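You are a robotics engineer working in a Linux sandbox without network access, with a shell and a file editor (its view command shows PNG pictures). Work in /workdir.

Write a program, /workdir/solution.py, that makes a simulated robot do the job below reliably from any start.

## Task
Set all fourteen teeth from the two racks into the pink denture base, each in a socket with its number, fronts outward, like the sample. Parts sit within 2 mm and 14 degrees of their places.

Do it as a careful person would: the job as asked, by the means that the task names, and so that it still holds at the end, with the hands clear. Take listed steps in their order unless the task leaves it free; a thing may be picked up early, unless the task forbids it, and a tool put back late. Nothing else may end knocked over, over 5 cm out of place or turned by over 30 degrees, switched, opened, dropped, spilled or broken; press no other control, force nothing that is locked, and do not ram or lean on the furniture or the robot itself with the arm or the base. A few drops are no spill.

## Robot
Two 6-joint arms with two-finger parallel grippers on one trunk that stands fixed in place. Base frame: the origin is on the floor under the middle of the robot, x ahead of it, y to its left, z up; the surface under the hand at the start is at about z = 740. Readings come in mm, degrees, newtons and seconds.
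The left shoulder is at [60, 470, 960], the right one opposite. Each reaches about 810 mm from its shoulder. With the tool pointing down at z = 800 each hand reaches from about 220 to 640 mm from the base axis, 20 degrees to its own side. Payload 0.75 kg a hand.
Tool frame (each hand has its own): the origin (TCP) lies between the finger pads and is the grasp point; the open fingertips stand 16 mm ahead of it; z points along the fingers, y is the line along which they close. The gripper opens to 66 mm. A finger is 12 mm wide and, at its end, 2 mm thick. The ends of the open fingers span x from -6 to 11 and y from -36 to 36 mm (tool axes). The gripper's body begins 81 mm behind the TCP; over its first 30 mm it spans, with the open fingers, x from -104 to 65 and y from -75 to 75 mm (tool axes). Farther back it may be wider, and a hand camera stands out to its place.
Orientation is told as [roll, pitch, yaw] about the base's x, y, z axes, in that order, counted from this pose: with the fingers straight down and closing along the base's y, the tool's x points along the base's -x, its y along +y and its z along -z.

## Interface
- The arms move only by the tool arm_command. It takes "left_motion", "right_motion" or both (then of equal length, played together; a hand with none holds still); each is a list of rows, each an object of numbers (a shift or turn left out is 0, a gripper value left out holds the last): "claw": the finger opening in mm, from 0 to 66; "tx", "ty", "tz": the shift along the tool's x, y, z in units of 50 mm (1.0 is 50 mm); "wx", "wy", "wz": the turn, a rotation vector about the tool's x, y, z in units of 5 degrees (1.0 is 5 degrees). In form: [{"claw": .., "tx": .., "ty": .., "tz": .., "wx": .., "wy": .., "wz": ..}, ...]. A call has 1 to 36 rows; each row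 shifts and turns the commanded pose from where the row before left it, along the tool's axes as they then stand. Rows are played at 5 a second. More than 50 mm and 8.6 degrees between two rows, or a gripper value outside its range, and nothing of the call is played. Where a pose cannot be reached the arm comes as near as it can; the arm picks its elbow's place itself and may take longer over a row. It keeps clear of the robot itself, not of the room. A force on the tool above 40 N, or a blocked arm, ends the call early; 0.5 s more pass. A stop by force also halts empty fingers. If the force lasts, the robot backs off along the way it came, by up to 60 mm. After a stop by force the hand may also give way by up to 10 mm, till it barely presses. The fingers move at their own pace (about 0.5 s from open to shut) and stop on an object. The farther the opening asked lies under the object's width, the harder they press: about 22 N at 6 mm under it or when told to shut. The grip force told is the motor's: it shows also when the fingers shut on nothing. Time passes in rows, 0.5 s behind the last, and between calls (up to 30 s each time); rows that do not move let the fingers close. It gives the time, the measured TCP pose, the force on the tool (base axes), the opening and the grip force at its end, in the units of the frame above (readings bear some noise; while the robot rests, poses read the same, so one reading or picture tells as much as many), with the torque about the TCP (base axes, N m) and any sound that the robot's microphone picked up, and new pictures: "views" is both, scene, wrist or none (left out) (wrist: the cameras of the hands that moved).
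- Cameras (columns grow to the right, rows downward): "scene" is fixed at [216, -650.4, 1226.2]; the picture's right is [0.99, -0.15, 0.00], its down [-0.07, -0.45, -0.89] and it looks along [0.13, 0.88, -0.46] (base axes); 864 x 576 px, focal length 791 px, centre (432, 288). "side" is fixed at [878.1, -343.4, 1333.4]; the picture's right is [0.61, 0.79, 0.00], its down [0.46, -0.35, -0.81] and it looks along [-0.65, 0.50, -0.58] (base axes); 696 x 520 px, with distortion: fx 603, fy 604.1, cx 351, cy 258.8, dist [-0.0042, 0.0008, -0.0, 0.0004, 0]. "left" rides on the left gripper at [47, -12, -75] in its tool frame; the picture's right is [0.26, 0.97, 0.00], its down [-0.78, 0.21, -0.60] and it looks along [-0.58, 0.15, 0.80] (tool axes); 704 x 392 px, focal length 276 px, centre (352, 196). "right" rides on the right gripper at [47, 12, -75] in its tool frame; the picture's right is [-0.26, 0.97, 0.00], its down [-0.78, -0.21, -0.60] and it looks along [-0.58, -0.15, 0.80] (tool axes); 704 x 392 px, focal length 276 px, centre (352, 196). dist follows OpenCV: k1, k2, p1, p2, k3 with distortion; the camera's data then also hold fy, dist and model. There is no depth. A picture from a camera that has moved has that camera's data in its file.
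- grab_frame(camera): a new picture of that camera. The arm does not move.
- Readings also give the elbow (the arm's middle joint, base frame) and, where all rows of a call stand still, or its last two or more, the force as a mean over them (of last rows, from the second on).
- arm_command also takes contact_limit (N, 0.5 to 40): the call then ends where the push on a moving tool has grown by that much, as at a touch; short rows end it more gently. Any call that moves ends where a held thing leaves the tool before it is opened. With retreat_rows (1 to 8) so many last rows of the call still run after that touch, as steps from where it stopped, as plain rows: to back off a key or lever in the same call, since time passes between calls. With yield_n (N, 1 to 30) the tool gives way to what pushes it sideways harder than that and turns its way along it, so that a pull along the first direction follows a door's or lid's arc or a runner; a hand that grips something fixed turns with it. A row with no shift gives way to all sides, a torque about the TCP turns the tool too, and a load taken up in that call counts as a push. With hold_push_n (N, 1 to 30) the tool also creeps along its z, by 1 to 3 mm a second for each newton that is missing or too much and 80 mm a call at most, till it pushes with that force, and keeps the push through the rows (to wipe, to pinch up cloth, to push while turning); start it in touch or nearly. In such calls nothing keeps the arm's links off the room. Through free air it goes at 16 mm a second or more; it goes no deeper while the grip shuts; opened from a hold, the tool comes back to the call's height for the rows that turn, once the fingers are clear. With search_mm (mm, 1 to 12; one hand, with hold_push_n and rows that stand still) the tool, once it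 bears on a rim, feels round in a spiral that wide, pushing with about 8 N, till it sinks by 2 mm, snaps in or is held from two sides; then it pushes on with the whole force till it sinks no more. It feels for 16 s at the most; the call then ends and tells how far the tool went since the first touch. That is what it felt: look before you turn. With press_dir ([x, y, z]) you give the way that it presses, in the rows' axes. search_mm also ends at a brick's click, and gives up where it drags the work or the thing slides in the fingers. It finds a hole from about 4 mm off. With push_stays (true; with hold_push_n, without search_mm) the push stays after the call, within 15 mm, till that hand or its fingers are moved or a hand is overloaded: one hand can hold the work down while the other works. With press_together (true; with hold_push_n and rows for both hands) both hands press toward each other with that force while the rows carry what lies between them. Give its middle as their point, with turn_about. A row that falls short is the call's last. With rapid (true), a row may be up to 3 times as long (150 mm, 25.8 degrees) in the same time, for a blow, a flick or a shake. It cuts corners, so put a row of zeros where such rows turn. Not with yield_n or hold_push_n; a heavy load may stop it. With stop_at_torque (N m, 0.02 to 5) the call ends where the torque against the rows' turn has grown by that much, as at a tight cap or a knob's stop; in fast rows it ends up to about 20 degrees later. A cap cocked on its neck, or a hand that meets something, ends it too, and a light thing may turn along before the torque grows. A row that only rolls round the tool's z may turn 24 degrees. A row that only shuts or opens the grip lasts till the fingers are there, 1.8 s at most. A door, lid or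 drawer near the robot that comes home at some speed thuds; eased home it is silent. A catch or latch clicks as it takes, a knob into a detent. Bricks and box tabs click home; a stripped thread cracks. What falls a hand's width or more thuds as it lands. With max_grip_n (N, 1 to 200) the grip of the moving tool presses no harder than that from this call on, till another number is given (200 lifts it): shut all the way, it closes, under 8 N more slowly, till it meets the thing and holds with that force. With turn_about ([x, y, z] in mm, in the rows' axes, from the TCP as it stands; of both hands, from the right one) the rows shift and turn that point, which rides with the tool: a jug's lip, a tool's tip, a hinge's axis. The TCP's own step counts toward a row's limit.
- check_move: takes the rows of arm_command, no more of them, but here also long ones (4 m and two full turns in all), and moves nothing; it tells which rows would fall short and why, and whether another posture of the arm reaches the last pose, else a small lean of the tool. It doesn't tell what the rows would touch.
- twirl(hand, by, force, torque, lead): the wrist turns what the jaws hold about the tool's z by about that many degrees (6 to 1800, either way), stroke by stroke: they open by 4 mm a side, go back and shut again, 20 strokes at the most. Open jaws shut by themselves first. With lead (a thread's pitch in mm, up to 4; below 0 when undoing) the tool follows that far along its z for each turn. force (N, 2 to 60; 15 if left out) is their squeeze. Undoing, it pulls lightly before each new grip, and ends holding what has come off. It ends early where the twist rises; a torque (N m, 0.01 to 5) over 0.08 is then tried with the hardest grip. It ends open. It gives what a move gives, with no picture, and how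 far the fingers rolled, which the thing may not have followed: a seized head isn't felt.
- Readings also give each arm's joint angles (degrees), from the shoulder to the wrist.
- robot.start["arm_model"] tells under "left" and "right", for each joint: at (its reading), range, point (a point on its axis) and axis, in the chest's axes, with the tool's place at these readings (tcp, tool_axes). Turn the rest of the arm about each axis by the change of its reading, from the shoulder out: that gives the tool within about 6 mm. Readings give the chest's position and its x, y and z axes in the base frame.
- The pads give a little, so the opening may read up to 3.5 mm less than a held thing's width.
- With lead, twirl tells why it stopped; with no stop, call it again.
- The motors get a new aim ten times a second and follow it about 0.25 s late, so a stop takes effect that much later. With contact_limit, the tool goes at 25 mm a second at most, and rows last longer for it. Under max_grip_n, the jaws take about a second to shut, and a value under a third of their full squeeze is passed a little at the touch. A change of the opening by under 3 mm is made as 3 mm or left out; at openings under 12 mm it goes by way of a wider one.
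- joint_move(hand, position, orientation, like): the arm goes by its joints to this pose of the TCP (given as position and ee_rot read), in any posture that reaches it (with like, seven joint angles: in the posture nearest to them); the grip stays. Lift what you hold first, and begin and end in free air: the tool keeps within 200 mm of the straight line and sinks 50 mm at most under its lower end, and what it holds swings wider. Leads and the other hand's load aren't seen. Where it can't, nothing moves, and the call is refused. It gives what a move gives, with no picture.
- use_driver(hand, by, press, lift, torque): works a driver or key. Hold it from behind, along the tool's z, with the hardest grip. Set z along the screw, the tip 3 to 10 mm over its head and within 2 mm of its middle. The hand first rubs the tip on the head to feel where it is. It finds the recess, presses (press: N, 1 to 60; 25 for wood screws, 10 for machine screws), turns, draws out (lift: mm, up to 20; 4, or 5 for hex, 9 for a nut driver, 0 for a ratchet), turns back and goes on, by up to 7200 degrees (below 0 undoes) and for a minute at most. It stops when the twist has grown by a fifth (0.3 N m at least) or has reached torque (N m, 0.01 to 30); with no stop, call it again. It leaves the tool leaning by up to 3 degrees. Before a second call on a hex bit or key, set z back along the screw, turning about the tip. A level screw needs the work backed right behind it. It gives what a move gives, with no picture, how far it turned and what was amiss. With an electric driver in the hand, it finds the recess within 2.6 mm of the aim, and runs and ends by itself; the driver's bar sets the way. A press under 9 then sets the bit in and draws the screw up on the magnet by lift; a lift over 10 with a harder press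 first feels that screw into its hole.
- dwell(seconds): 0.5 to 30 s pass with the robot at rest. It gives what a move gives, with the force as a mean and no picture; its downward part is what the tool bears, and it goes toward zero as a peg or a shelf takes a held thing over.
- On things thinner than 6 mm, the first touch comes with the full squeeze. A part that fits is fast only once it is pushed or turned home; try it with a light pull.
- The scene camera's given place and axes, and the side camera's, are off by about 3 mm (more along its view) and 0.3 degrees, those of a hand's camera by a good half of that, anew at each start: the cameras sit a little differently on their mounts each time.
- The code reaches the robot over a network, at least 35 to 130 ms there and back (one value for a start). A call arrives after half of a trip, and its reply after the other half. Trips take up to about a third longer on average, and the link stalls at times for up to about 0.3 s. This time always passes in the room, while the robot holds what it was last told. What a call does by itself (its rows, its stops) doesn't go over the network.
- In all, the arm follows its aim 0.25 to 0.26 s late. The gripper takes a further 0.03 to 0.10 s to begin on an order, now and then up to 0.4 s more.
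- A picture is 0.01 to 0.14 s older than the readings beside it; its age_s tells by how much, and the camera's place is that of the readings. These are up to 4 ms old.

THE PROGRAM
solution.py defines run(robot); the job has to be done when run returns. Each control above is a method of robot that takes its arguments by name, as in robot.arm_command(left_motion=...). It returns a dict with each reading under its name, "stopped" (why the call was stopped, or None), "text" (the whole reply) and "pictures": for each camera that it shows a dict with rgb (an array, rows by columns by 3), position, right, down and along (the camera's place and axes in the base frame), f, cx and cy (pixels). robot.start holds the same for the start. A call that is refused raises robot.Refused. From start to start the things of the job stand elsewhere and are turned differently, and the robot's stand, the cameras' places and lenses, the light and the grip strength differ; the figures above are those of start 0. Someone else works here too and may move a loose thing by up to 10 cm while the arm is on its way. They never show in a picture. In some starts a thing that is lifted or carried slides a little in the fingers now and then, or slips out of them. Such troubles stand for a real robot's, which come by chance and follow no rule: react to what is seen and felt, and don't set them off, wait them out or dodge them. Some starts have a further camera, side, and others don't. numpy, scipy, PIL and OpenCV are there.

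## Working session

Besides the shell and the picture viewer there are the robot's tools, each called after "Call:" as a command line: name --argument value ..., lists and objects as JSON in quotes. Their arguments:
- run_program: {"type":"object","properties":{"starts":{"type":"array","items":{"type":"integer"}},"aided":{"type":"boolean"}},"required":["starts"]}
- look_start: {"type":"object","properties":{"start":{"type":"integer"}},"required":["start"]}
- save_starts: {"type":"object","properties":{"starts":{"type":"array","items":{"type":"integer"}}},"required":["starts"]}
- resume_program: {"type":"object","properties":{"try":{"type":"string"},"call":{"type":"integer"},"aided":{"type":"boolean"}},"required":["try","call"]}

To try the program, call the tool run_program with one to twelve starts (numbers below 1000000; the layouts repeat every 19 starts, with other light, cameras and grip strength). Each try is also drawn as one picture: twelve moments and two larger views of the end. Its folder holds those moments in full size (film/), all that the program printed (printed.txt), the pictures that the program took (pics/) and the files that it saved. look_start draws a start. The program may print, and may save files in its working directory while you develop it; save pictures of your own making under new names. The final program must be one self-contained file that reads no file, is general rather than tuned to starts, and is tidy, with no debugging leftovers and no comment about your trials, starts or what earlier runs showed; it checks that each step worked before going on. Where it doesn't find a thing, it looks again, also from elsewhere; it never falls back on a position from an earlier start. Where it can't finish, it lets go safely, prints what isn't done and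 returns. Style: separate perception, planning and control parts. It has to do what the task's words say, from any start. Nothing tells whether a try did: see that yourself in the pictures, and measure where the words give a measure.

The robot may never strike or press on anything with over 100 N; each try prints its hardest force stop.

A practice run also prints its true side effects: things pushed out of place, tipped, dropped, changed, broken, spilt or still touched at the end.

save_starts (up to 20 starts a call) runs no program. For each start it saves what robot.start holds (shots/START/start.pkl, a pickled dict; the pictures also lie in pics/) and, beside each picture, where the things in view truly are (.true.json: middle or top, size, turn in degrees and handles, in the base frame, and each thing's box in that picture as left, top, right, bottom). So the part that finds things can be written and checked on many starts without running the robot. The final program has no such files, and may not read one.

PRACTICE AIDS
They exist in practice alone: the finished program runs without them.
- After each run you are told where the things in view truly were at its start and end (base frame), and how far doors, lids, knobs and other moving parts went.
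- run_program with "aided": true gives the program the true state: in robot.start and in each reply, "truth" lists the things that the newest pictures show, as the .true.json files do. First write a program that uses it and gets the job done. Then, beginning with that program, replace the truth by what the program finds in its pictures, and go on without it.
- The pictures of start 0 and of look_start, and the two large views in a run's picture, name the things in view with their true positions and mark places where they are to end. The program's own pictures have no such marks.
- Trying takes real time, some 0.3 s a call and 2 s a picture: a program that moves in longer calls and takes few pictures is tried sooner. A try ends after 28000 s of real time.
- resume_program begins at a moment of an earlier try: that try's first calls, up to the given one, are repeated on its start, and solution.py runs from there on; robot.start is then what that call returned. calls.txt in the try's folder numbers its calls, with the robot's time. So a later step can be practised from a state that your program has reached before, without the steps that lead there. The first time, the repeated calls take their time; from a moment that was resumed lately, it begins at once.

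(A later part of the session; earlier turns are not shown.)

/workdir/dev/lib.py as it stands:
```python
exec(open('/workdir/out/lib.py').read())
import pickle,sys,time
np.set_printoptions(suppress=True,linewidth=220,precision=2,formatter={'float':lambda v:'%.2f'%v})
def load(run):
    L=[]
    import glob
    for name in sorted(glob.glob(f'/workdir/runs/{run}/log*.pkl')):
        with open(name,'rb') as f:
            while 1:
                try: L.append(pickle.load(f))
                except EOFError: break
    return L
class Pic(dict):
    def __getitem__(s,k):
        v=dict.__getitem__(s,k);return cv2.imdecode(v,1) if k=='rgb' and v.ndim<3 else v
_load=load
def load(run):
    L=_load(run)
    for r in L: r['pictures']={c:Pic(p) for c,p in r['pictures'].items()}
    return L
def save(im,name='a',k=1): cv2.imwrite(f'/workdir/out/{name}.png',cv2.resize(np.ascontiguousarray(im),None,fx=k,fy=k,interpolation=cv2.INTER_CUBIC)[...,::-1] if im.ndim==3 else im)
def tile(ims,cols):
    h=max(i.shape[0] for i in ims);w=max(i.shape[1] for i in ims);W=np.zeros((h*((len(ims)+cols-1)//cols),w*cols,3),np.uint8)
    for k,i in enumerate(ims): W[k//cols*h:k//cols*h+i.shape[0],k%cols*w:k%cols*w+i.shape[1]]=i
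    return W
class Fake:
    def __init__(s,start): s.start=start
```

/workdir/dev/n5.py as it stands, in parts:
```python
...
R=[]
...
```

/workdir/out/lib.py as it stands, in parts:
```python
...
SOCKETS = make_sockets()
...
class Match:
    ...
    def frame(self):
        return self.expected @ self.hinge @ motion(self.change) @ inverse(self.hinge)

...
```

View /workdir/start0/pics/000_scene.png

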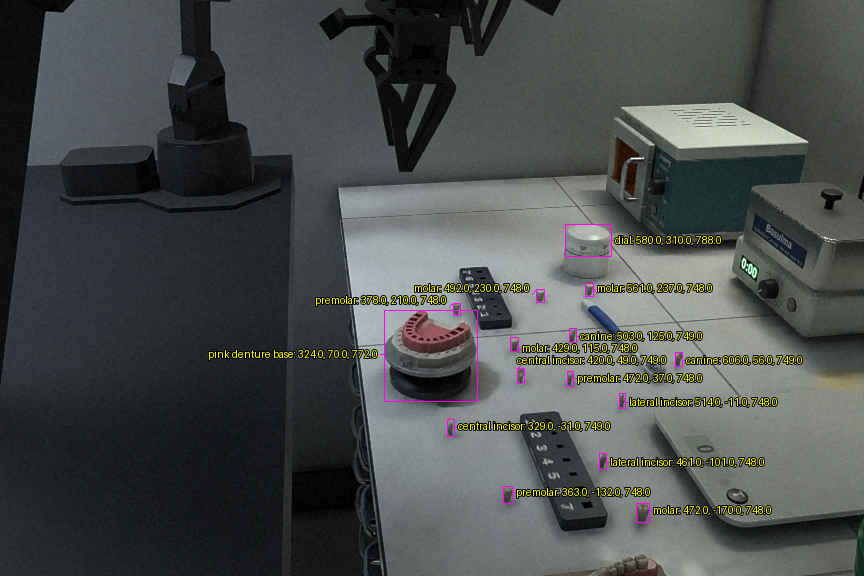

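Call:
run_program --starts '[64,65,66,67,68,74,79,88]' --aided false

```text
start 64: the program ran to its end; ended at 1339 s after 641 calls; force stops 0; side effects: none; picture: runs/028_start64/film.png
truly, at the start (base frame, mm): pink denture base middle [387.0, 53.0, 772.0], turned 8.0 degrees; central incisor middle [375.0, 200.0, 749.0], turned 111.0 degrees; lateral incisor middle [504.0, 112.0, 748.0], turned 15.0 degrees; canine middle [467.0, 349.0, 749.0], turned -27.0 degrees; premolar middle [366.0, -74.0, 748.0], turned 87.0 degrees; premolar middle [392.0, 343.0, 748.0], turned 2.0 degrees; molar middle [414.0, 139.0, 748.0], turned 127.0 degrees; molar middle [626.0, 210.0, 748.0], turned 123.0 degrees; central incisor middle [365.0, -165.0, 749.0], turned -136.0 degrees; lateral incisor middle [356.0, -118.0, 748.0], turned -109.0 degrees; canine middle [316.0, -117.0, 749.0], turned -94.0 degrees; premolar middle [471.0, -127.0, 748.0], turned 48.0 degrees; premolar middle [491.0, -62.0, 748.0], turned -67.0 degrees; molar middle [279.0, 24.0, 748.0], turned 159.0 degrees; molar middle [490.0, 73.0, 748.0], turned 136.0 degrees; tooth rack middle [420.0, 240.0, 746.0], turned -90.0 degrees
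truly, at the end (base frame, mm): pink denture base middle [386.0, 53.0, 772.0], turned 7.0 degrees; central incisor middle [385.0, 30.0, 806.0], turned -5.0 degrees; lateral incisor middle [400.0, 35.0, 805.0], turned 40.0 degrees; canine middle [371.0, 36.0, 806.0], turned -44.0 degrees; premolar middle [408.0, 47.0, 805.0], turned 70.0 degrees; premolar middle [410.0, 54.0, 805.0], turned 79.0 degrees; molar middle [357.0, 66.0, 805.0], turned -79.0 degrees; molar middle [411.0, 73.0, 805.0], turned 93.0 degrees; central incisor middle [393.0, 31.0, 806.0], turned 19.0 degrees; lateral incisor middle [377.0, 32.0, 805.0], turned -26.0 degrees; canine middle [405.0, 40.0, 806.0], turned 59.0 degrees; premolar middle [363.0, 48.0, 805.0], turned 115.0 degrees; premolar middle [366.0, 42.0, 805.0], turned -56.0 degrees; molar middle [411.0, 63.0, 805.0], turned 87.0 degrees; molar middle [359.0, 56.0, 805.0], turned 108.0 degrees; sample denture middle [408.0, -275.0, 760.0], turned -90.0 degrees
truly, parts that move: dial turns from 0 (shut) to 355 (open) degrees: 0 at the start, 0 to 0 on the way, 0 at the end; kitchen scale tare button slides from 0 (shut) to 2 (open) mm: -0 at the start, -0 to -0 on the way, -0 at the end
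Recovering: the left arm stopped: stopped in row 23 (left hand): the held thing left the tool; the commanded pose is now the measured one.
All fourteen teeth are set.

start 65: the program ran to its end; ended at 1057 s after 520 calls; force stops 0; side effects: none; picture: runs/028_start65/film.png
truly, at the start (base frame, mm): pink denture base middle [471.0, 20.0, 772.0], turned 177.0 degrees; central incisor middle [303.0, 146.0, 749.0], turned -75.0 degrees; lateral incisor middle [459.0, 261.0, 748.0], turned -104.0 degrees; canine middle [304.0, -137.0, 749.0], turned -166.0 degrees; premolar middle [291.0, 10.0, 748.0], turned 138.0 degrees; premolar middle [348.0, 151.0, 748.0], turned 69.0 degrees; molar middle [407.0, 101.0, 748.0], turned 161.0 degrees; molar middle [342.0, -10.0, 748.0], turned -6.0 degrees; central incisor middle [461.0, -183.0, 749.0], turned 21.0 degrees; lateral incisor middle [519.0, 141.0, 748.0], turned 138.0 degrees; canine middle [486.0, -204.0, 749.0], turned -89.0 degrees; premolar middle [351.0, 43.0, 748.0], turned -64.0 degrees; premolar middle [309.0, -45.0, 748.0], turned 135.0 degrees; molar middle [343.0, -43.0, 748.0], turned 74.0 degrees; molar middle [380.0, 68.0, 748.0], turned 74.0 degrees; tooth rack middle [420.0, -150.0, 746.0], turned -90.0 degrees
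truly, at the end (base frame, mm): pink denture base middle [471.0, 20.0, 772.0], turned 177.0 degrees; central incisor middle [476.0, 44.0, 806.0], turned 165.0 degrees; lateral incisor middle [483.0, 40.0, 805.0], turned 143.0 degrees; canine middle [489.0, 35.0, 806.0], turned 125.0 degrees; premolar middle [447.0, 24.0, 805.0], turned 70.0 degrees; premolar middle [494.0, 21.0, 805.0], turned -75.0 degrees; molar middle [444.0, 16.0, 805.0], turned 76.0 degrees; molar middle [443.0, 5.0, 805.0], turned 83.0 degrees; central incisor middle [468.0, 44.0, 806.0], turned -172.0 degrees; lateral incisor middle [460.0, 41.0, 805.0], turned -151.0 degrees; canine middle [455.0, 37.0, 806.0], turned -132.0 degrees; premolar middle [492.0, 28.0, 805.0], turned -67.0 degrees; premolar middle [450.0, 30.0, 805.0], turned 60.0 degrees; molar middle [496.0, 13.0, 805.0], turned 97.0 degrees; molar middle [497.0, 2.0, 805.0], turned 91.0 degrees; sample denture middle [408.0, -325.0, 760.0], turned -90.0 degrees
truly, parts that move: dial turns from 0 (shut) to 355 (open) degrees: 0 at the start, 0 to 0 on the way, 0 at the end; curing time dial turns from 0 (shut) to 270 (open) degrees: 0 at the start, 0 to 0 on the way, 0 at the end; kitchen scale tare button slides from 0 (shut) to 2 (open) mm: -0 at the start, -0 to -0 on the way, -0 at the end
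All fourteen teeth are set.

start 66: the program ran to its end; ended at 3440 s after 1412 calls; force stops 0; side effects: none; picture: runs/028_start66/film.png
truly, at the start (base frame, mm): pink denture base middle [521.0, 32.0, 772.0], turned -176.0 degrees; central incisor middle [521.0, -89.0, 749.0], turned -68.0 degrees; lateral incisor middle [541.0, 119.0, 748.0], turned 68.0 degrees; canine middle [402.0, 98.0, 749.0], turned -140.0 degrees; premolar middle [344.0, 150.0, 748.0], turned 146.0 degrees; premolar middle [559.0, 356.0, 748.0], turned -22.0 degrees; molar middle [441.0, 41.0, 748.0], turned 31.0 degrees; molar middle [439.0, 233.0, 744.0], turned -147.0 degrees; central incisor middle [424.0, -120.0, 749.0], turned -142.0 degrees; lateral incisor middle [376.0, 72.0, 748.0], turned 33.0 degrees; canine middle [543.0, -295.0, 749.0], turned -64.0 degrees; premolar middle [396.0, -88.0, 748.0], turned 149.0 degrees; premolar middle [511.0, -130.0, 748.0], turned 177.0 degrees; molar middle [535.0, -204.0, 748.0], turned 179.0 degrees; molar middle [359.0, 7.0, 748.0], turned 77.0 degrees; tooth rack middle [470.0, -150.0, 746.0], turned -90.0 degrees
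truly, at the end (base frame, mm): pink denture base middle [521.0, 32.0, 772.0], turned -176.0 degrees; central incisor middle [515.0, 56.0, 806.0], turned -164.0 degrees; lateral incisor middle [531.0, 54.0, 805.0], turned 151.0 degrees; canine middle [537.0, 49.0, 806.0], turned 133.0 degrees; premolar middle [544.0, 36.0, 805.0], turned -67.0 degrees; premolar middle [497.0, 33.0, 805.0], turned 75.0 degrees; molar middle [547.0, 28.0, 805.0], turned -74.0 degrees; molar middle [549.0, 18.0, 805.0], turned -82.0 degrees; central incisor middle [524.0, 56.0, 806.0], turned 173.0 degrees; lateral incisor middle [508.0, 52.0, 805.0], turned -143.0 degrees; canine middle [502.0, 47.0, 806.0], turned -125.0 degrees; premolar middle [541.0, 43.0, 805.0], turned 121.0 degrees; premolar middle [499.0, 40.0, 805.0], turned -112.0 degrees; molar middle [495.0, 14.0, 805.0], turned -90.0 degrees; molar middle [495.0, 24.0, 805.0], turned 84.0 degrees; sample denture middle [458.0, -325.0, 760.0], turned -90.0 degrees
truly, parts that move: dial turns from 0 (shut) to 355 (open) degrees: 0 at the start, 0 to 0 on the way, 0 at the end; kitchen scale tare button slides from 0 (shut) to 2 (open) mm: -0 at the start, -0 to -0 on the way, -0 at the end
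Recovering: the left arm stopped: stopped in row 3 (left hand): the held thing left the tool; the commanded pose is now the measured one.
Recovering: the left arm stopped: stopped in row 5 (left hand): the held thing left the tool; the commanded pose is now the measured one.
Recovering: the canine is no longer where it was.
Recovering: the canine is no longer where it was.
Recovering: the left arm stopped: stopped in row 7 (left hand): the held thing left the tool; the commanded pose is now the measured one.
Recovering: the fingers could not be brought round the molar.
All fourteen teeth are set.

start 67: the program ran to its end; ended at 1050 s after 531 calls; force stops 0; side effects: none; picture: runs/028_start67/film.png
truly, at the start (base frame, mm): pink denture base middle [397.0, 33.0, 772.0], turned -67.0 degrees; central incisor middle [493.0, 95.0, 749.0], turned 113.0 degrees; lateral incisor middle [515.0, 194.0, 748.0], turned 153.0 degrees; canine middle [359.0, 194.0, 749.0], turned 2.0 degrees; premolar middle [520.0, 75.0, 748.0], turned -157.0 degrees; premolar middle [553.0, 173.0, 748.0], turned 24.0 degrees; molar middle [532.0, 250.0, 748.0], turned 127.0 degrees; molar middle [565.0, 132.0, 748.0], turned -168.0 degrees; central incisor middle [525.0, 155.0, 749.0], turned -33.0 degrees; lateral incisor middle [541.0, -115.0, 748.0], turned 12.0 degrees; canine middle [383.0, -106.0, 749.0], turned 87.0 degrees; premolar middle [557.0, 19.0, 748.0], turned 36.0 degrees; premolar middle [485.0, -33.0, 748.0], turned 40.0 degrees; molar middle [559.0, -39.0, 748.0], turned 75.0 degrees; molar middle [408.0, -164.0, 748.0], turned -7.0 degrees; tooth rack middle [470.0, 190.0, 746.0], turned -90.0 degrees
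truly, at the end (base frame, mm): pink denture base middle [396.0, 33.0, 772.0], turned -67.0 degrees; central incisor middle [372.0, 28.0, 806.0], turned -79.0 degrees; lateral incisor middle [372.0, 36.0, 805.0], turned -101.0 degrees; canine middle [375.0, 43.0, 806.0], turned -118.0 degrees; premolar middle [403.0, 10.0, 805.0], turned -176.0 degrees; premolar middle [385.0, 54.0, 805.0], turned -140.0 degrees; molar middle [392.0, 59.0, 805.0], turned -148.0 degrees; molar middle [401.0, 64.0, 805.0], turned -153.0 degrees; central incisor middle [376.0, 20.0, 806.0], turned -55.0 degrees; lateral incisor middle [381.0, 14.0, 805.0], turned -35.0 degrees; canine middle [388.0, 11.0, 806.0], turned -15.0 degrees; premolar middle [396.0, 10.0, 805.0], turned -4.0 degrees; premolar middle [379.0, 49.0, 805.0], turned 49.0 degrees; molar middle [421.0, 14.0, 805.0], turned 19.0 degrees; molar middle [412.0, 12.0, 805.0], turned 12.0 degrees; sample denture middle [458.0, -325.0, 760.0], turned -90.0 degrees
truly, parts that move: dial turns from 0 (shut) to 355 (open) degrees: 0 at the start, 0 to 0 on the way, 0 at the end; kitchen scale tare button slides from 0 (shut) to 2 (open) mm: -0 at the start, -0 to -0 on the way, -0 at the end
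All fourteen teeth are set.

start 68: the program ran to its end; ended at 1297 s after 647 calls; force stops 0; side effects: none; picture: runs/028_start68/film.png
truly, at the start (base frame, mm): pink denture base middle [482.0, 16.0, 772.0], turned -99.0 degrees; central incisor middle [564.0, -10.0, 749.0], turned -174.0 degrees; lateral incisor middle [384.0, -56.0, 748.0], turned -95.0 degrees; canine middle [403.0, 184.0, 749.0], turned -177.0 degrees; premolar middle [389.0, 1.0, 748.0], turned -49.0 degrees; premolar middle [526.0, 209.0, 748.0], turned -98.0 degrees; molar middle [442.0, 118.0, 748.0], turned 64.0 degrees; molar middle [370.0, 32.0, 748.0], turned 98.0 degrees; central incisor middle [429.0, -62.0, 749.0], turned -71.0 degrees; lateral incisor middle [544.0, 237.0, 748.0], turned -3.0 degrees; canine middle [563.0, 117.0, 749.0], turned 140.0 degrees; premolar middle [519.0, -87.0, 748.0], turned 36.0 degrees; premolar middle [559.0, -68.0, 748.0], turned 168.0 degrees; molar middle [509.0, -135.0, 748.0], turned 53.0 degrees; molar middle [426.0, -119.0, 748.0], turned 138.0 degrees; tooth rack middle [470.0, -150.0, 746.0], turned -90.0 degrees
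truly, at the end (base frame, mm): pink denture base middle [518.0, 59.0, 772.0], turned -103.0 degrees; central incisor middle [494.0, 60.0, 806.0], turned -92.0 degrees; lateral incisor middle [495.0, 52.0, 805.0], turned -71.0 degrees; canine middle [499.0, 46.0, 806.0], turned -52.0 degrees; premolar middle [521.0, 82.0, 805.0], turned 5.0 degrees; premolar middle [504.0, 41.0, 805.0], turned 140.0 degrees; molar middle [540.0, 82.0, 805.0], turned 171.0 degrees; molar middle [530.0, 83.0, 805.0], turned 177.0 degrees; central incisor middle [496.0, 69.0, 806.0], turned -116.0 degrees; lateral incisor middle [501.0, 75.0, 805.0], turned -136.0 degrees; canine middle [507.0, 79.0, 806.0], turned -156.0 degrees; premolar middle [510.0, 36.0, 805.0], turned -33.0 degrees; premolar middle [514.0, 81.0, 805.0], turned -167.0 degrees; molar middle [518.0, 32.0, 805.0], turned 156.0 degrees; molar middle [528.0, 29.0, 805.0], turned 162.0 degrees; sample denture middle [458.0, -325.0, 760.0], turned -90.0 degrees
truly, parts that move: dial turns from 0 (shut) to 355 (open) degrees: 0 at the start, 0 to 0 on the way, 0 at the end; kitchen scale tare button slides from 0 (shut) to 2 (open) mm: -0 at the start, -0 to -0 on the way, -0 at the end
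Recovering: the fingers could not be brought round the molar.
All fourteen teeth are set.

start 74: the program ran to its end; ended at 1208 s after 592 calls; force stops 0; side effects: none; picture: runs/028_start74/film.png
truly, at the start (base frame, mm): pink denture base middle [548.0, 79.0, 772.0], turned -176.0 degrees; central incisor middle [577.0, -2.0, 749.0], turned 13.0 degrees; lateral incisor middle [435.0, 274.0, 748.0], turned -162.0 degrees; canine middle [561.0, 297.0, 749.0], turned -63.0 degrees; premolar middle [451.0, 320.0, 748.0], turned -170.0 degrees; premolar middle [707.0, 201.0, 748.0], turned 82.0 degrees; molar middle [547.0, 338.0, 748.0], turned -34.0 degrees; molar middle [409.0, 226.0, 748.0], turned 50.0 degrees; central incisor middle [515.0, -197.0, 749.0], turned 154.0 degrees; lateral incisor middle [595.0, -187.0, 748.0], turned -132.0 degrees; canine middle [429.0, -105.0, 749.0], turned -1.0 degrees; premolar middle [429.0, 130.0, 748.0], turned -53.0 degrees; premolar middle [432.0, 193.0, 748.0], turned -62.0 degrees; molar middle [459.0, 9.0, 748.0], turned 156.0 degrees; molar middle [434.0, -51.0, 748.0], turned -115.0 degrees; tooth rack middle [520.0, -100.0, 746.0], turned -90.0 degrees
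truly, at the end (base frame, mm): pink denture base middle [546.0, 79.0, 772.0], turned -177.0 degrees; central incisor middle [550.0, 103.0, 806.0], turned 171.0 degrees; lateral incisor middle [534.0, 99.0, 805.0], turned -144.0 degrees; canine middle [528.0, 93.0, 806.0], turned -125.0 degrees; premolar middle [523.0, 80.0, 805.0], turned -105.0 degrees; premolar middle [570.0, 83.0, 805.0], turned 112.0 degrees; molar middle [521.0, 71.0, 805.0], turned -97.0 degrees; molar middle [573.0, 74.0, 805.0], turned 104.0 degrees; central incisor middle [541.0, 102.0, 806.0], turned -165.0 degrees; lateral incisor middle [557.0, 100.0, 805.0], turned 151.0 degrees; canine middle [563.0, 96.0, 806.0], turned 132.0 degrees; premolar middle [525.0, 87.0, 805.0], turned 67.0 degrees; premolar middle [567.0, 89.0, 805.0], turned 120.0 degrees; molar middle [520.0, 61.0, 805.0], turned 89.0 degrees; molar middle [574.0, 64.0, 805.0], turned -83.0 degrees; sample denture middle [508.0, -275.0, 760.0], turned -90.0 degrees
truly, parts that move: dial turns from 0 (shut) to 355 (open) degrees: 0 at the start, 0 to 0 on the way, 0 at the end; kitchen scale tare button slides from 0 (shut) to 2 (open) mm: -0 at the start, -0 to -0 on the way, -0 at the end
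All fourteen teeth are set.

start 79: the program ran to its end; ended at 2086 s after 918 calls; force stops 0; side effects: none; picture: runs/028_start79/film.png
truly, at the start (base frame, mm): pink denture base middle [540.0, 349.0, 772.0], turned -10.0 degrees; central incisor middle [566.0, 49.0, 749.0], turned -85.0 degrees; lateral incisor middle [490.0, -71.0, 748.0], turned -172.0 degrees; canine middle [520.0, -66.0, 749.0], turned 108.0 degrees; premolar middle [379.0, -40.0, 748.0], turned 43.0 degrees; premolar middle [451.0, -15.0, 748.0], turned -19.0 degrees; molar middle [576.0, 233.0, 748.0], turned -116.0 degrees; molar middle [458.0, 263.0, 748.0], turned -158.0 degrees; central incisor middle [414.0, 122.0, 749.0], turned -140.0 degrees; lateral incisor middle [484.0, -135.0, 748.0], turned 163.0 degrees; canine middle [383.0, -251.0, 749.0], turned 12.0 degrees; premolar middle [594.0, 29.0, 748.0], turned -110.0 degrees; premolar middle [619.0, 59.0, 748.0], turned -24.0 degrees; molar middle [437.0, -41.0, 748.0], turned -15.0 degrees; molar middle [536.0, -130.0, 744.0], turned -179.0 degrees; tooth rack middle [520.0, 190.0, 746.0], turned -90.0 degrees
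truly, at the end (base frame, mm): pink denture base middle [540.0, 349.0, 772.0], turned -11.0 degrees; central incisor middle [531.0, 327.0, 806.0], turned -22.0 degrees; lateral incisor middle [524.0, 331.0, 805.0], turned -44.0 degrees; canine middle [553.0, 331.0, 806.0], turned 41.0 degrees; premolar middle [562.0, 342.0, 805.0], turned 60.0 degrees; premolar middle [558.0, 336.0, 805.0], turned -127.0 degrees; molar middle [516.0, 371.0, 805.0], turned -97.0 degrees; molar middle [515.0, 360.0, 805.0], turned -91.0 degrees; central incisor middle [539.0, 325.0, 806.0], turned -3.0 degrees; lateral incisor middle [547.0, 327.0, 805.0], turned 21.0 degrees; canine middle [520.0, 337.0, 806.0], turned -62.0 degrees; premolar middle [517.0, 344.0, 805.0], turned -74.0 degrees; premolar middle [516.0, 351.0, 805.0], turned -80.0 degrees; molar middle [566.0, 350.0, 805.0], turned -112.0 degrees; molar middle [569.0, 360.0, 805.0], turned 75.0 degrees; sample denture middle [508.0, -325.0, 760.0], turned -90.0 degrees
truly, parts that move: dial turns from 0 (shut) to 355 (open) degrees: 0 at the start, 0 to 0 on the way, 0 at the end; kitchen scale tare button slides from 0 (shut) to 2 (open) mm: -0 at the start, -0 to -0 on the way, -0 at the end
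Recovering: the lateral incisor is no longer where it was.
Recovering: the fingers could not be brought round the lateral incisor.
All fourteen teeth are set.

start 88: the program ran to its end; ended at 1286 s after 646 calls; force stops 0; side effects: none; picture: runs/028_start88/film.png
truly, at the start (base frame, mm): pink denture base middle [511.0, 15.0, 772.0], turned -53.0 degrees; central incisor middle [537.0, 223.0, 743.0], turned -118.0 degrees; lateral incisor middle [370.0, 118.0, 748.0], turned -27.0 degrees; canine middle [399.0, -33.0, 749.0], turned 118.0 degrees; premolar middle [606.0, -30.0, 748.0], turned 27.0 degrees; premolar middle [396.0, 284.0, 748.0], turned 82.0 degrees; molar middle [378.0, 195.0, 748.0], turned 71.0 degrees; molar middle [402.0, 21.0, 748.0], turned -30.0 degrees; central incisor middle [602.0, 105.0, 749.0], turned -25.0 degrees; lateral incisor middle [606.0, -152.0, 748.0], turned -170.0 degrees; canine middle [473.0, -157.0, 749.0], turned 68.0 degrees; premolar middle [374.0, -77.0, 748.0], turned 21.0 degrees; premolar middle [560.0, -246.0, 748.0], turned -42.0 degrees; molar middle [461.0, -221.0, 748.0], turned 19.0 degrees; molar middle [575.0, -119.0, 748.0], turned 84.0 degrees; sample denture middle [508.0, -325.0, 760.0], turned -90.0 degrees
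truly, at the end (base frame, mm): pink denture base middle [510.0, 14.0, 772.0], turned -53.0 degrees; central incisor middle [494.0, -4.0, 806.0], turned -42.0 degrees; lateral incisor middle [500.0, -7.0, 805.0], turned -21.0 degrees; canine middle [487.0, 18.0, 806.0], turned -105.0 degrees; premolar middle [522.0, -6.0, 805.0], turned 18.0 degrees; premolar middle [494.0, 32.0, 805.0], turned -124.0 degrees; molar middle [540.0, 2.0, 805.0], turned -147.0 degrees; molar middle [507.0, 46.0, 805.0], turned 41.0 degrees; central incisor middle [489.0, 4.0, 806.0], turned -65.0 degrees; lateral incisor middle [487.0, 11.0, 805.0], turned -86.0 degrees; canine middle [508.0, -9.0, 806.0], turned -2.0 degrees; premolar middle [490.0, 26.0, 805.0], turned -116.0 degrees; premolar middle [515.0, -8.0, 805.0], turned 10.0 degrees; molar middle [530.0, -3.0, 805.0], turned -154.0 degrees; molar middle [500.0, 39.0, 805.0], turned 47.0 degrees; sample denture middle [508.0, -325.0, 760.0], turned -90.0 degrees
truly, parts that move: dial turns from 0 (shut) to 355 (open) degrees: 0 at the start, 0 to 0 on the way, 0 at the end; kitchen scale tare button slides from 0 (shut) to 2 (open) mm: -0 at the start, -0 to -0 on the way, -0 at the end
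All fourteen teeth are set.
```

```bash
cd /workdir; cat > dev/ends.py <<'E'
import sys; sys.path.insert(0,'/workdir/out')
import numpy as np
from lib import SOCKETS
from scipy.optimize import linear_sum_assignment
K=['central incisor','lateral incisor','canine','premolar','premolar','molar','molar']*2
D={
53:"388 88 -87;364 91 -99;366 98 -120;371 104 -139;380 67 156;387 64 -17;395 62 -8;393 114 -167;365 82 -75;368 75 -55;373 70 -36;378 108 -151;384 111 22;405 62 -1;403 116 -173",
54:"414 63 -88;390 66 -100;394 50 -56;397 79 -139;404 83 29;411 86 21;421 37 -8;419 89 -166;390 57 -76;393 73 -121;399 45 -36;406 41 154;413 39 -16;431 36 -2;429 91 -174",
56:"382 10 120;405 18 108;395 30 153;405 3 70;380 33 -177;372 32 -169;364 29 -161;354 25 26;401 25 132;406 10 87;388 32 173;396 -10 49;401 -4 -124;390 -16 41;382 -22 34",
57:"324 70 -43;311 50 -32;301 63 -75;325 47 9;305 85 66;302 78 -106;309 92 58;355 64 42;304 56 -55;318 47 -10;300 70 -94;339 52 -152;333 49 21;315 101 -129;347 57 37",
58:"449 98 93;472 103 105;470 87 61;464 116 145;457 119 157;459 77 29;441 123 -7;444 71 14;473 95 80;469 110 126;466 81 42;450 121 165;453 74 22;431 124 0;434 69 5",
59:"373 63 84;396 65 100;394 72 117;390 78 136;379 41 -159;384 83 148;354 37 178;364 38 5;396 56 72;392 50 52;387 44 33;373 39 13;377 86 -25;369 89 -16;359 92 170",
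61:"476 5 -78;452 5 -90;454 12 -108;464 -15 -28;469 28 -149;472 -17 163;476 32 -157;486 35 -163;454 -4 -66;458 -10 -50;457 19 -133;479 -18 -7;463 24 39;498 -18 8;488 -19 -178",
62:"444 -1 91;468 -5 76;465 -13 58;460 -19 40;453 20 -26;446 22 162;428 25 177;438 24 170;468 3 103;465 10 124;460 16 144;447 -25 -161;454 -22 28;439 -27 11;428 -29 -175",
64:"386 53 7;385 30 -5;400 35 40;371 36 -44;408 47 70;410 54 79;357 66 -79;411 73 93;393 31 19;377 32 -26;405 40 59;363 48 115;366 42 -56;411 63 87;359 56 108",
65:"471 20 177;476 44 165;483 40 143;489 35 125;447 24 70;494 21 -75;444 16 76;443 5 83;468 44 -172;460 41 -151;455 37 -132;492 28 -67;450 30 60;496 13 97;497 2 91",
66:"521 32 -176;515 56 -164;531 54 151;537 49 133;544 36 -67;497 33 75;547 28 -74;549 18 -82;524 56 173;508 52 -143;502 47 -125;541 43 121;499 40 -112;495 14 -90;495 24 84",
67:"396 33 -67;372 28 -79;372 36 -101;375 43 -118;403 10 -176;385 54 -140;392 59 -148;401 64 -153;376 20 -55;381 14 -35;388 11 -15;396 10 -4;379 49 49;421 14 19;412 12 12",
68:"518 59 -103;494 60 -92;495 52 -71;499 46 -52;521 82 5;504 41 140;540 82 171;530 83 177;496 69 -116;501 75 -136;507 79 -156;510 36 -33;514 81 -167;518 32 156;528 29 162",
74:"546 79 -177;550 103 171;534 99 -144;528 93 -125;523 80 -105;570 83 112;521 71 -97;573 74 104;541 102 -165;557 100 151;563 96 132;525 87 67;567 89 120;520 61 89;574 64 -83",
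79:"540 349 -11;531 327 -22;524 331 -44;553 331 41;562 342 60;558 336 -127;516 371 -97;515 360 -91;539 325 -3;547 327 21;520 337 -62;517 344 -74;516 351 -80;566 350 -112;569 360 75",
88:"510 14 -53;494 -4 -42;500 -7 -21;487 18 -105;522 -6 18;494 32 -124;540 2 -147;507 46 41;489 4 -65;487 11 -86;508 -9 -2;490 26 -116;515 -8 10;530 -3 -154;500 39 47",
}
S=np.array([s.frame[:2,3] for s in SOCKETS]); SY=np.array([np.degrees(np.arctan2(s.frame[1,0],s.frame[0,0])) for s in SOCKETS])
for k,v in D.items():
    a=np.array([[float(x) for x in r.split()] for r in v.split(';')]); b,t=a[0],a[1:]
    c,s=np.cos(np.radians(b[2])),np.sin(np.radians(b[2]))
    p=(t[:,:2]-b[:2])@np.array([[c,-s],[s,c]])
    d=np.linalg.norm(p[:,None]-S[None],axis=2); i,j=linear_sum_assignment(d)
    ok=all(K[x]==SOCKETS[y].kind for x,y in zip(i,j))
    per=np.array([180 if 'molar' in x else 360 for x in K]); e=(t[:,2]-b[2]-SY[j]+per/2)%per-per/2
    print(k,'kinds',ok,'max off %.1f mm'%d[i,j].max(),'max turn %.1f'%np.abs(e).max())
E
python3 dev/ends.py
```

```text
53 kinds True max off 0.8 mm max turn 1.0
54 kinds True max off 1.0 mm max turn 1.5
56 kinds True max off 1.0 mm max turn 1.9
57 kinds True max off 0.9 mm max turn 1.0
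58 kinds True max off 1.1 mm max turn 2.4
59 kinds True max off 1.3 mm max turn 4.2
61 kinds True max off 1.2 mm max turn 5.0
62 kinds True max off 1.3 mm max turn 3.2
64 kinds True max off 1.5 mm max turn 1.1
65 kinds True max off 1.1 mm max turn 2.1
66 kinds True max off 0.9 mm max turn 1.5
67 kinds True max off 1.0 mm max turn 2.1
68 kinds True max off 1.0 mm max turn 1.9
74 kinds True max off 1.1 mm max turn 1.1
79 kinds True max off 1.2 mm max turn 3.8
88 kinds True max off 1.2 mm max turn 1.0
```

View /workdir/runs/028_start68/film.png

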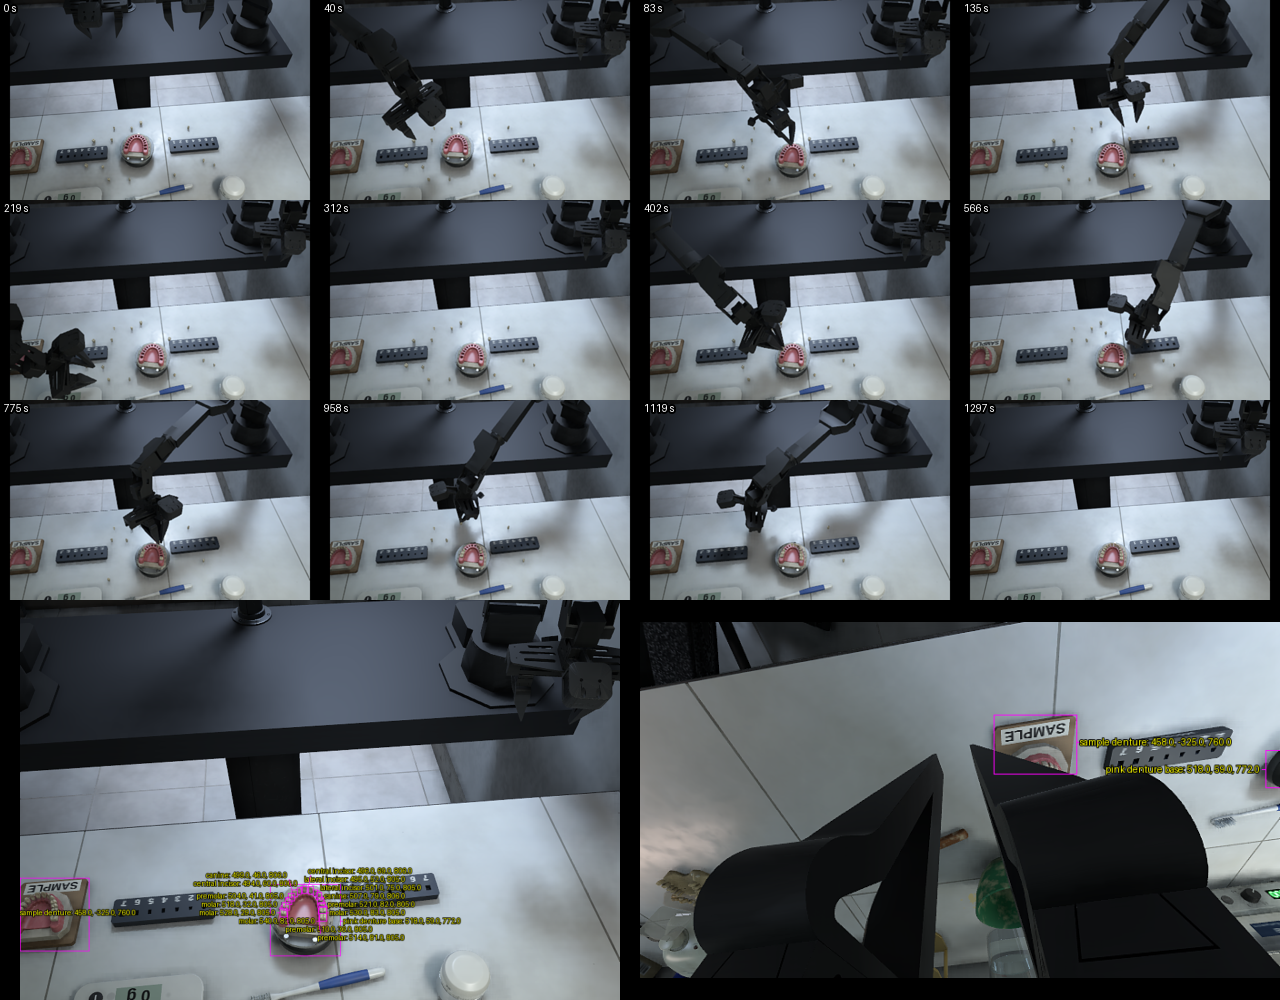

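```bash
cd /workdir; awk 'NR>=18 && NR<=62' runs/028_start68/calls.txt | cut -c1-150; ls runs/028_start68/pics | grep png | sed -n 10,48p | tr '\n' ' '; cmp solution.py runs/028_start68/solution.py && cmp solution.py runs/027_start53/solution.py && echo same; cp solution.py out/final_028.py
```

```text
18 39.6 s arm_command
19 42.9 s arm_command
20 43.8 s joint_move
21 47.7 s arm_command
22 50.8 s arm_command
23 54.0 s arm_command
24 57.2 s arm_command
25 60.7 s arm_command
26 63.9 s arm_command
27 67.1 s arm_command
28 70.8 s arm_command
29 75.0 s arm_command
30 75.8 s joint_move
31 79.3 s arm_command
32 82.5 s arm_command
33 86.0 s arm_command
34 89.2 s arm_command
35 92.7 s arm_command
36 96.0 s arm_command
37 98.9 s arm_command
38 102.5 s arm_command
39 106.9 s arm_command
40 107.8 s joint_move
41 120.8 s arm_command
42 123.1 s arm_command
43 127.6 s arm_command
44 135.4 s arm_command
45 138.9 s arm_command
46 141.4 s arm_command
47 149.8 s arm_command
48 152.9 s arm_command
49 155.0 s arm_command
50 162.8 s arm_command
51 165.6 s arm_command
52 168.5 s arm_command
53 176.3 s arm_command
54 179.1 s arm_command
55 182.0 s arm_command
56 189.4 s arm_command
57 192.3 s arm_command
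58 194.4 s arm_command
59 196.4 s arm_command
60 198.9 s arm_command
61 207.7 s arm_command
62 208.5 s joint_move
010_left.png 011_left.png 015_right.png 017_right.png 018_right.png 019_right.png 021_right.png 022_right.png 023_right.png 027_left.png 029_left.png 030_left.png 032_left.png 033_left.png 035_left.png 036_left.png 038_left.png 042_right.png 043_right.png 045_right.png 046_right.png 048_right.png 049_right.png 051_right.png 052_right.png 056_left.png 058_left.png 059_left.png 061_left.png 063_left.png 064_left.png 065_left.png 067_left.png 068_left.png 069_left.png 071_left.png 072_left.png 073_left.png 075_left.png same
```

```bash
cd /workdir; python3 - <<'E'
import cv2,json,numpy as np
ims=[]
for n in '015_right 017_right 018_right 019_right 021_right 022_right 023_right 027_left 029_left 030_left 032_left 033_left 035_left 036_left 038_left'.split():
    p='runs/028_start68/pics/'+n
    im=cv2.imread(p+'.png'); j=json.load(open(p+'.json'))
    c=np.array(j['position']); R=np.array([j['right'],j['down'],j['along']])
    for P,col in (((482,16,800),(0,255,0)),((518,59,800),(0,0,255))):
        q=R@(np.array(P)-c)
        if q[2]>0: cv2.circle(im,(int(352+276*q[0]/q[2]),int(196+276*q[1]/q[2])),6,col,2)
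    cv2.putText(im,n+' z%d'%c[2],(5,25),0,0.9,(0,255,255),2)
    ims.append(cv2.resize(im,(470,262),interpolation=cv2.INTER_AREA))
cv2.imwrite('out/a.png',np.vstack([np.hstack(ims[i:i+3]) for i in range(0,15,3)]))
E
```

```text
(no output)
```

View /workdir/out/a.png

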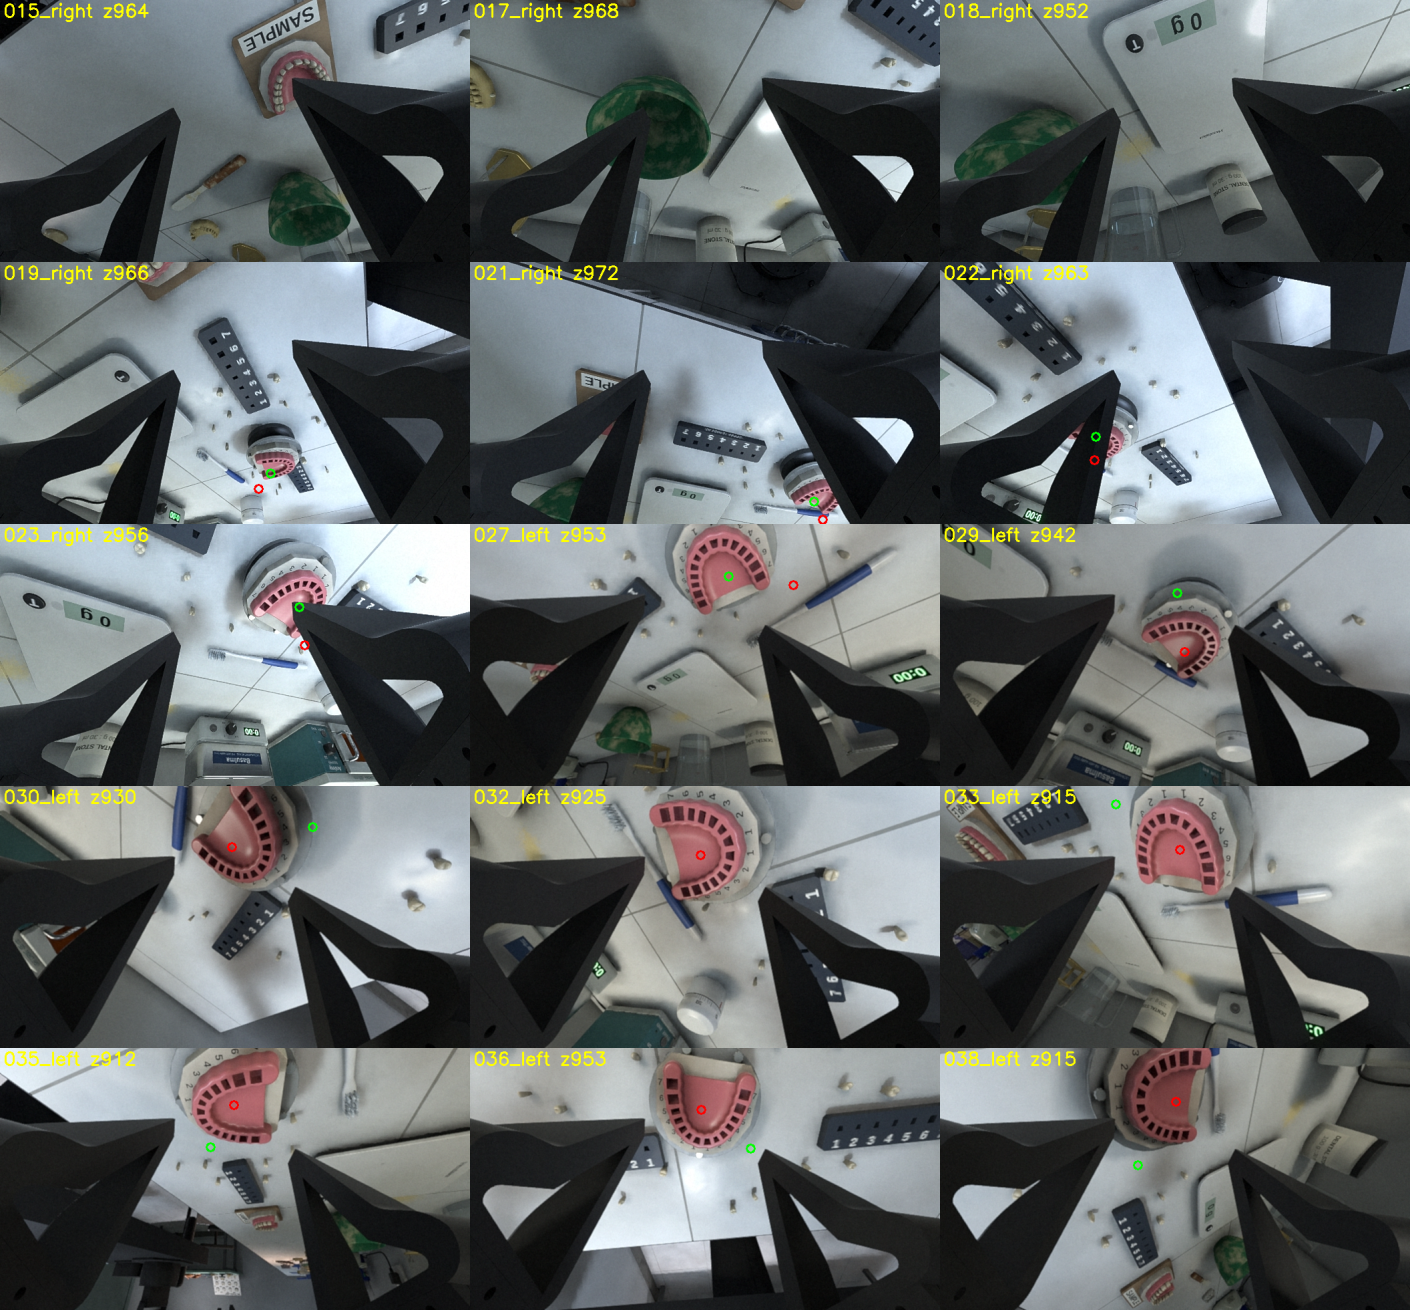

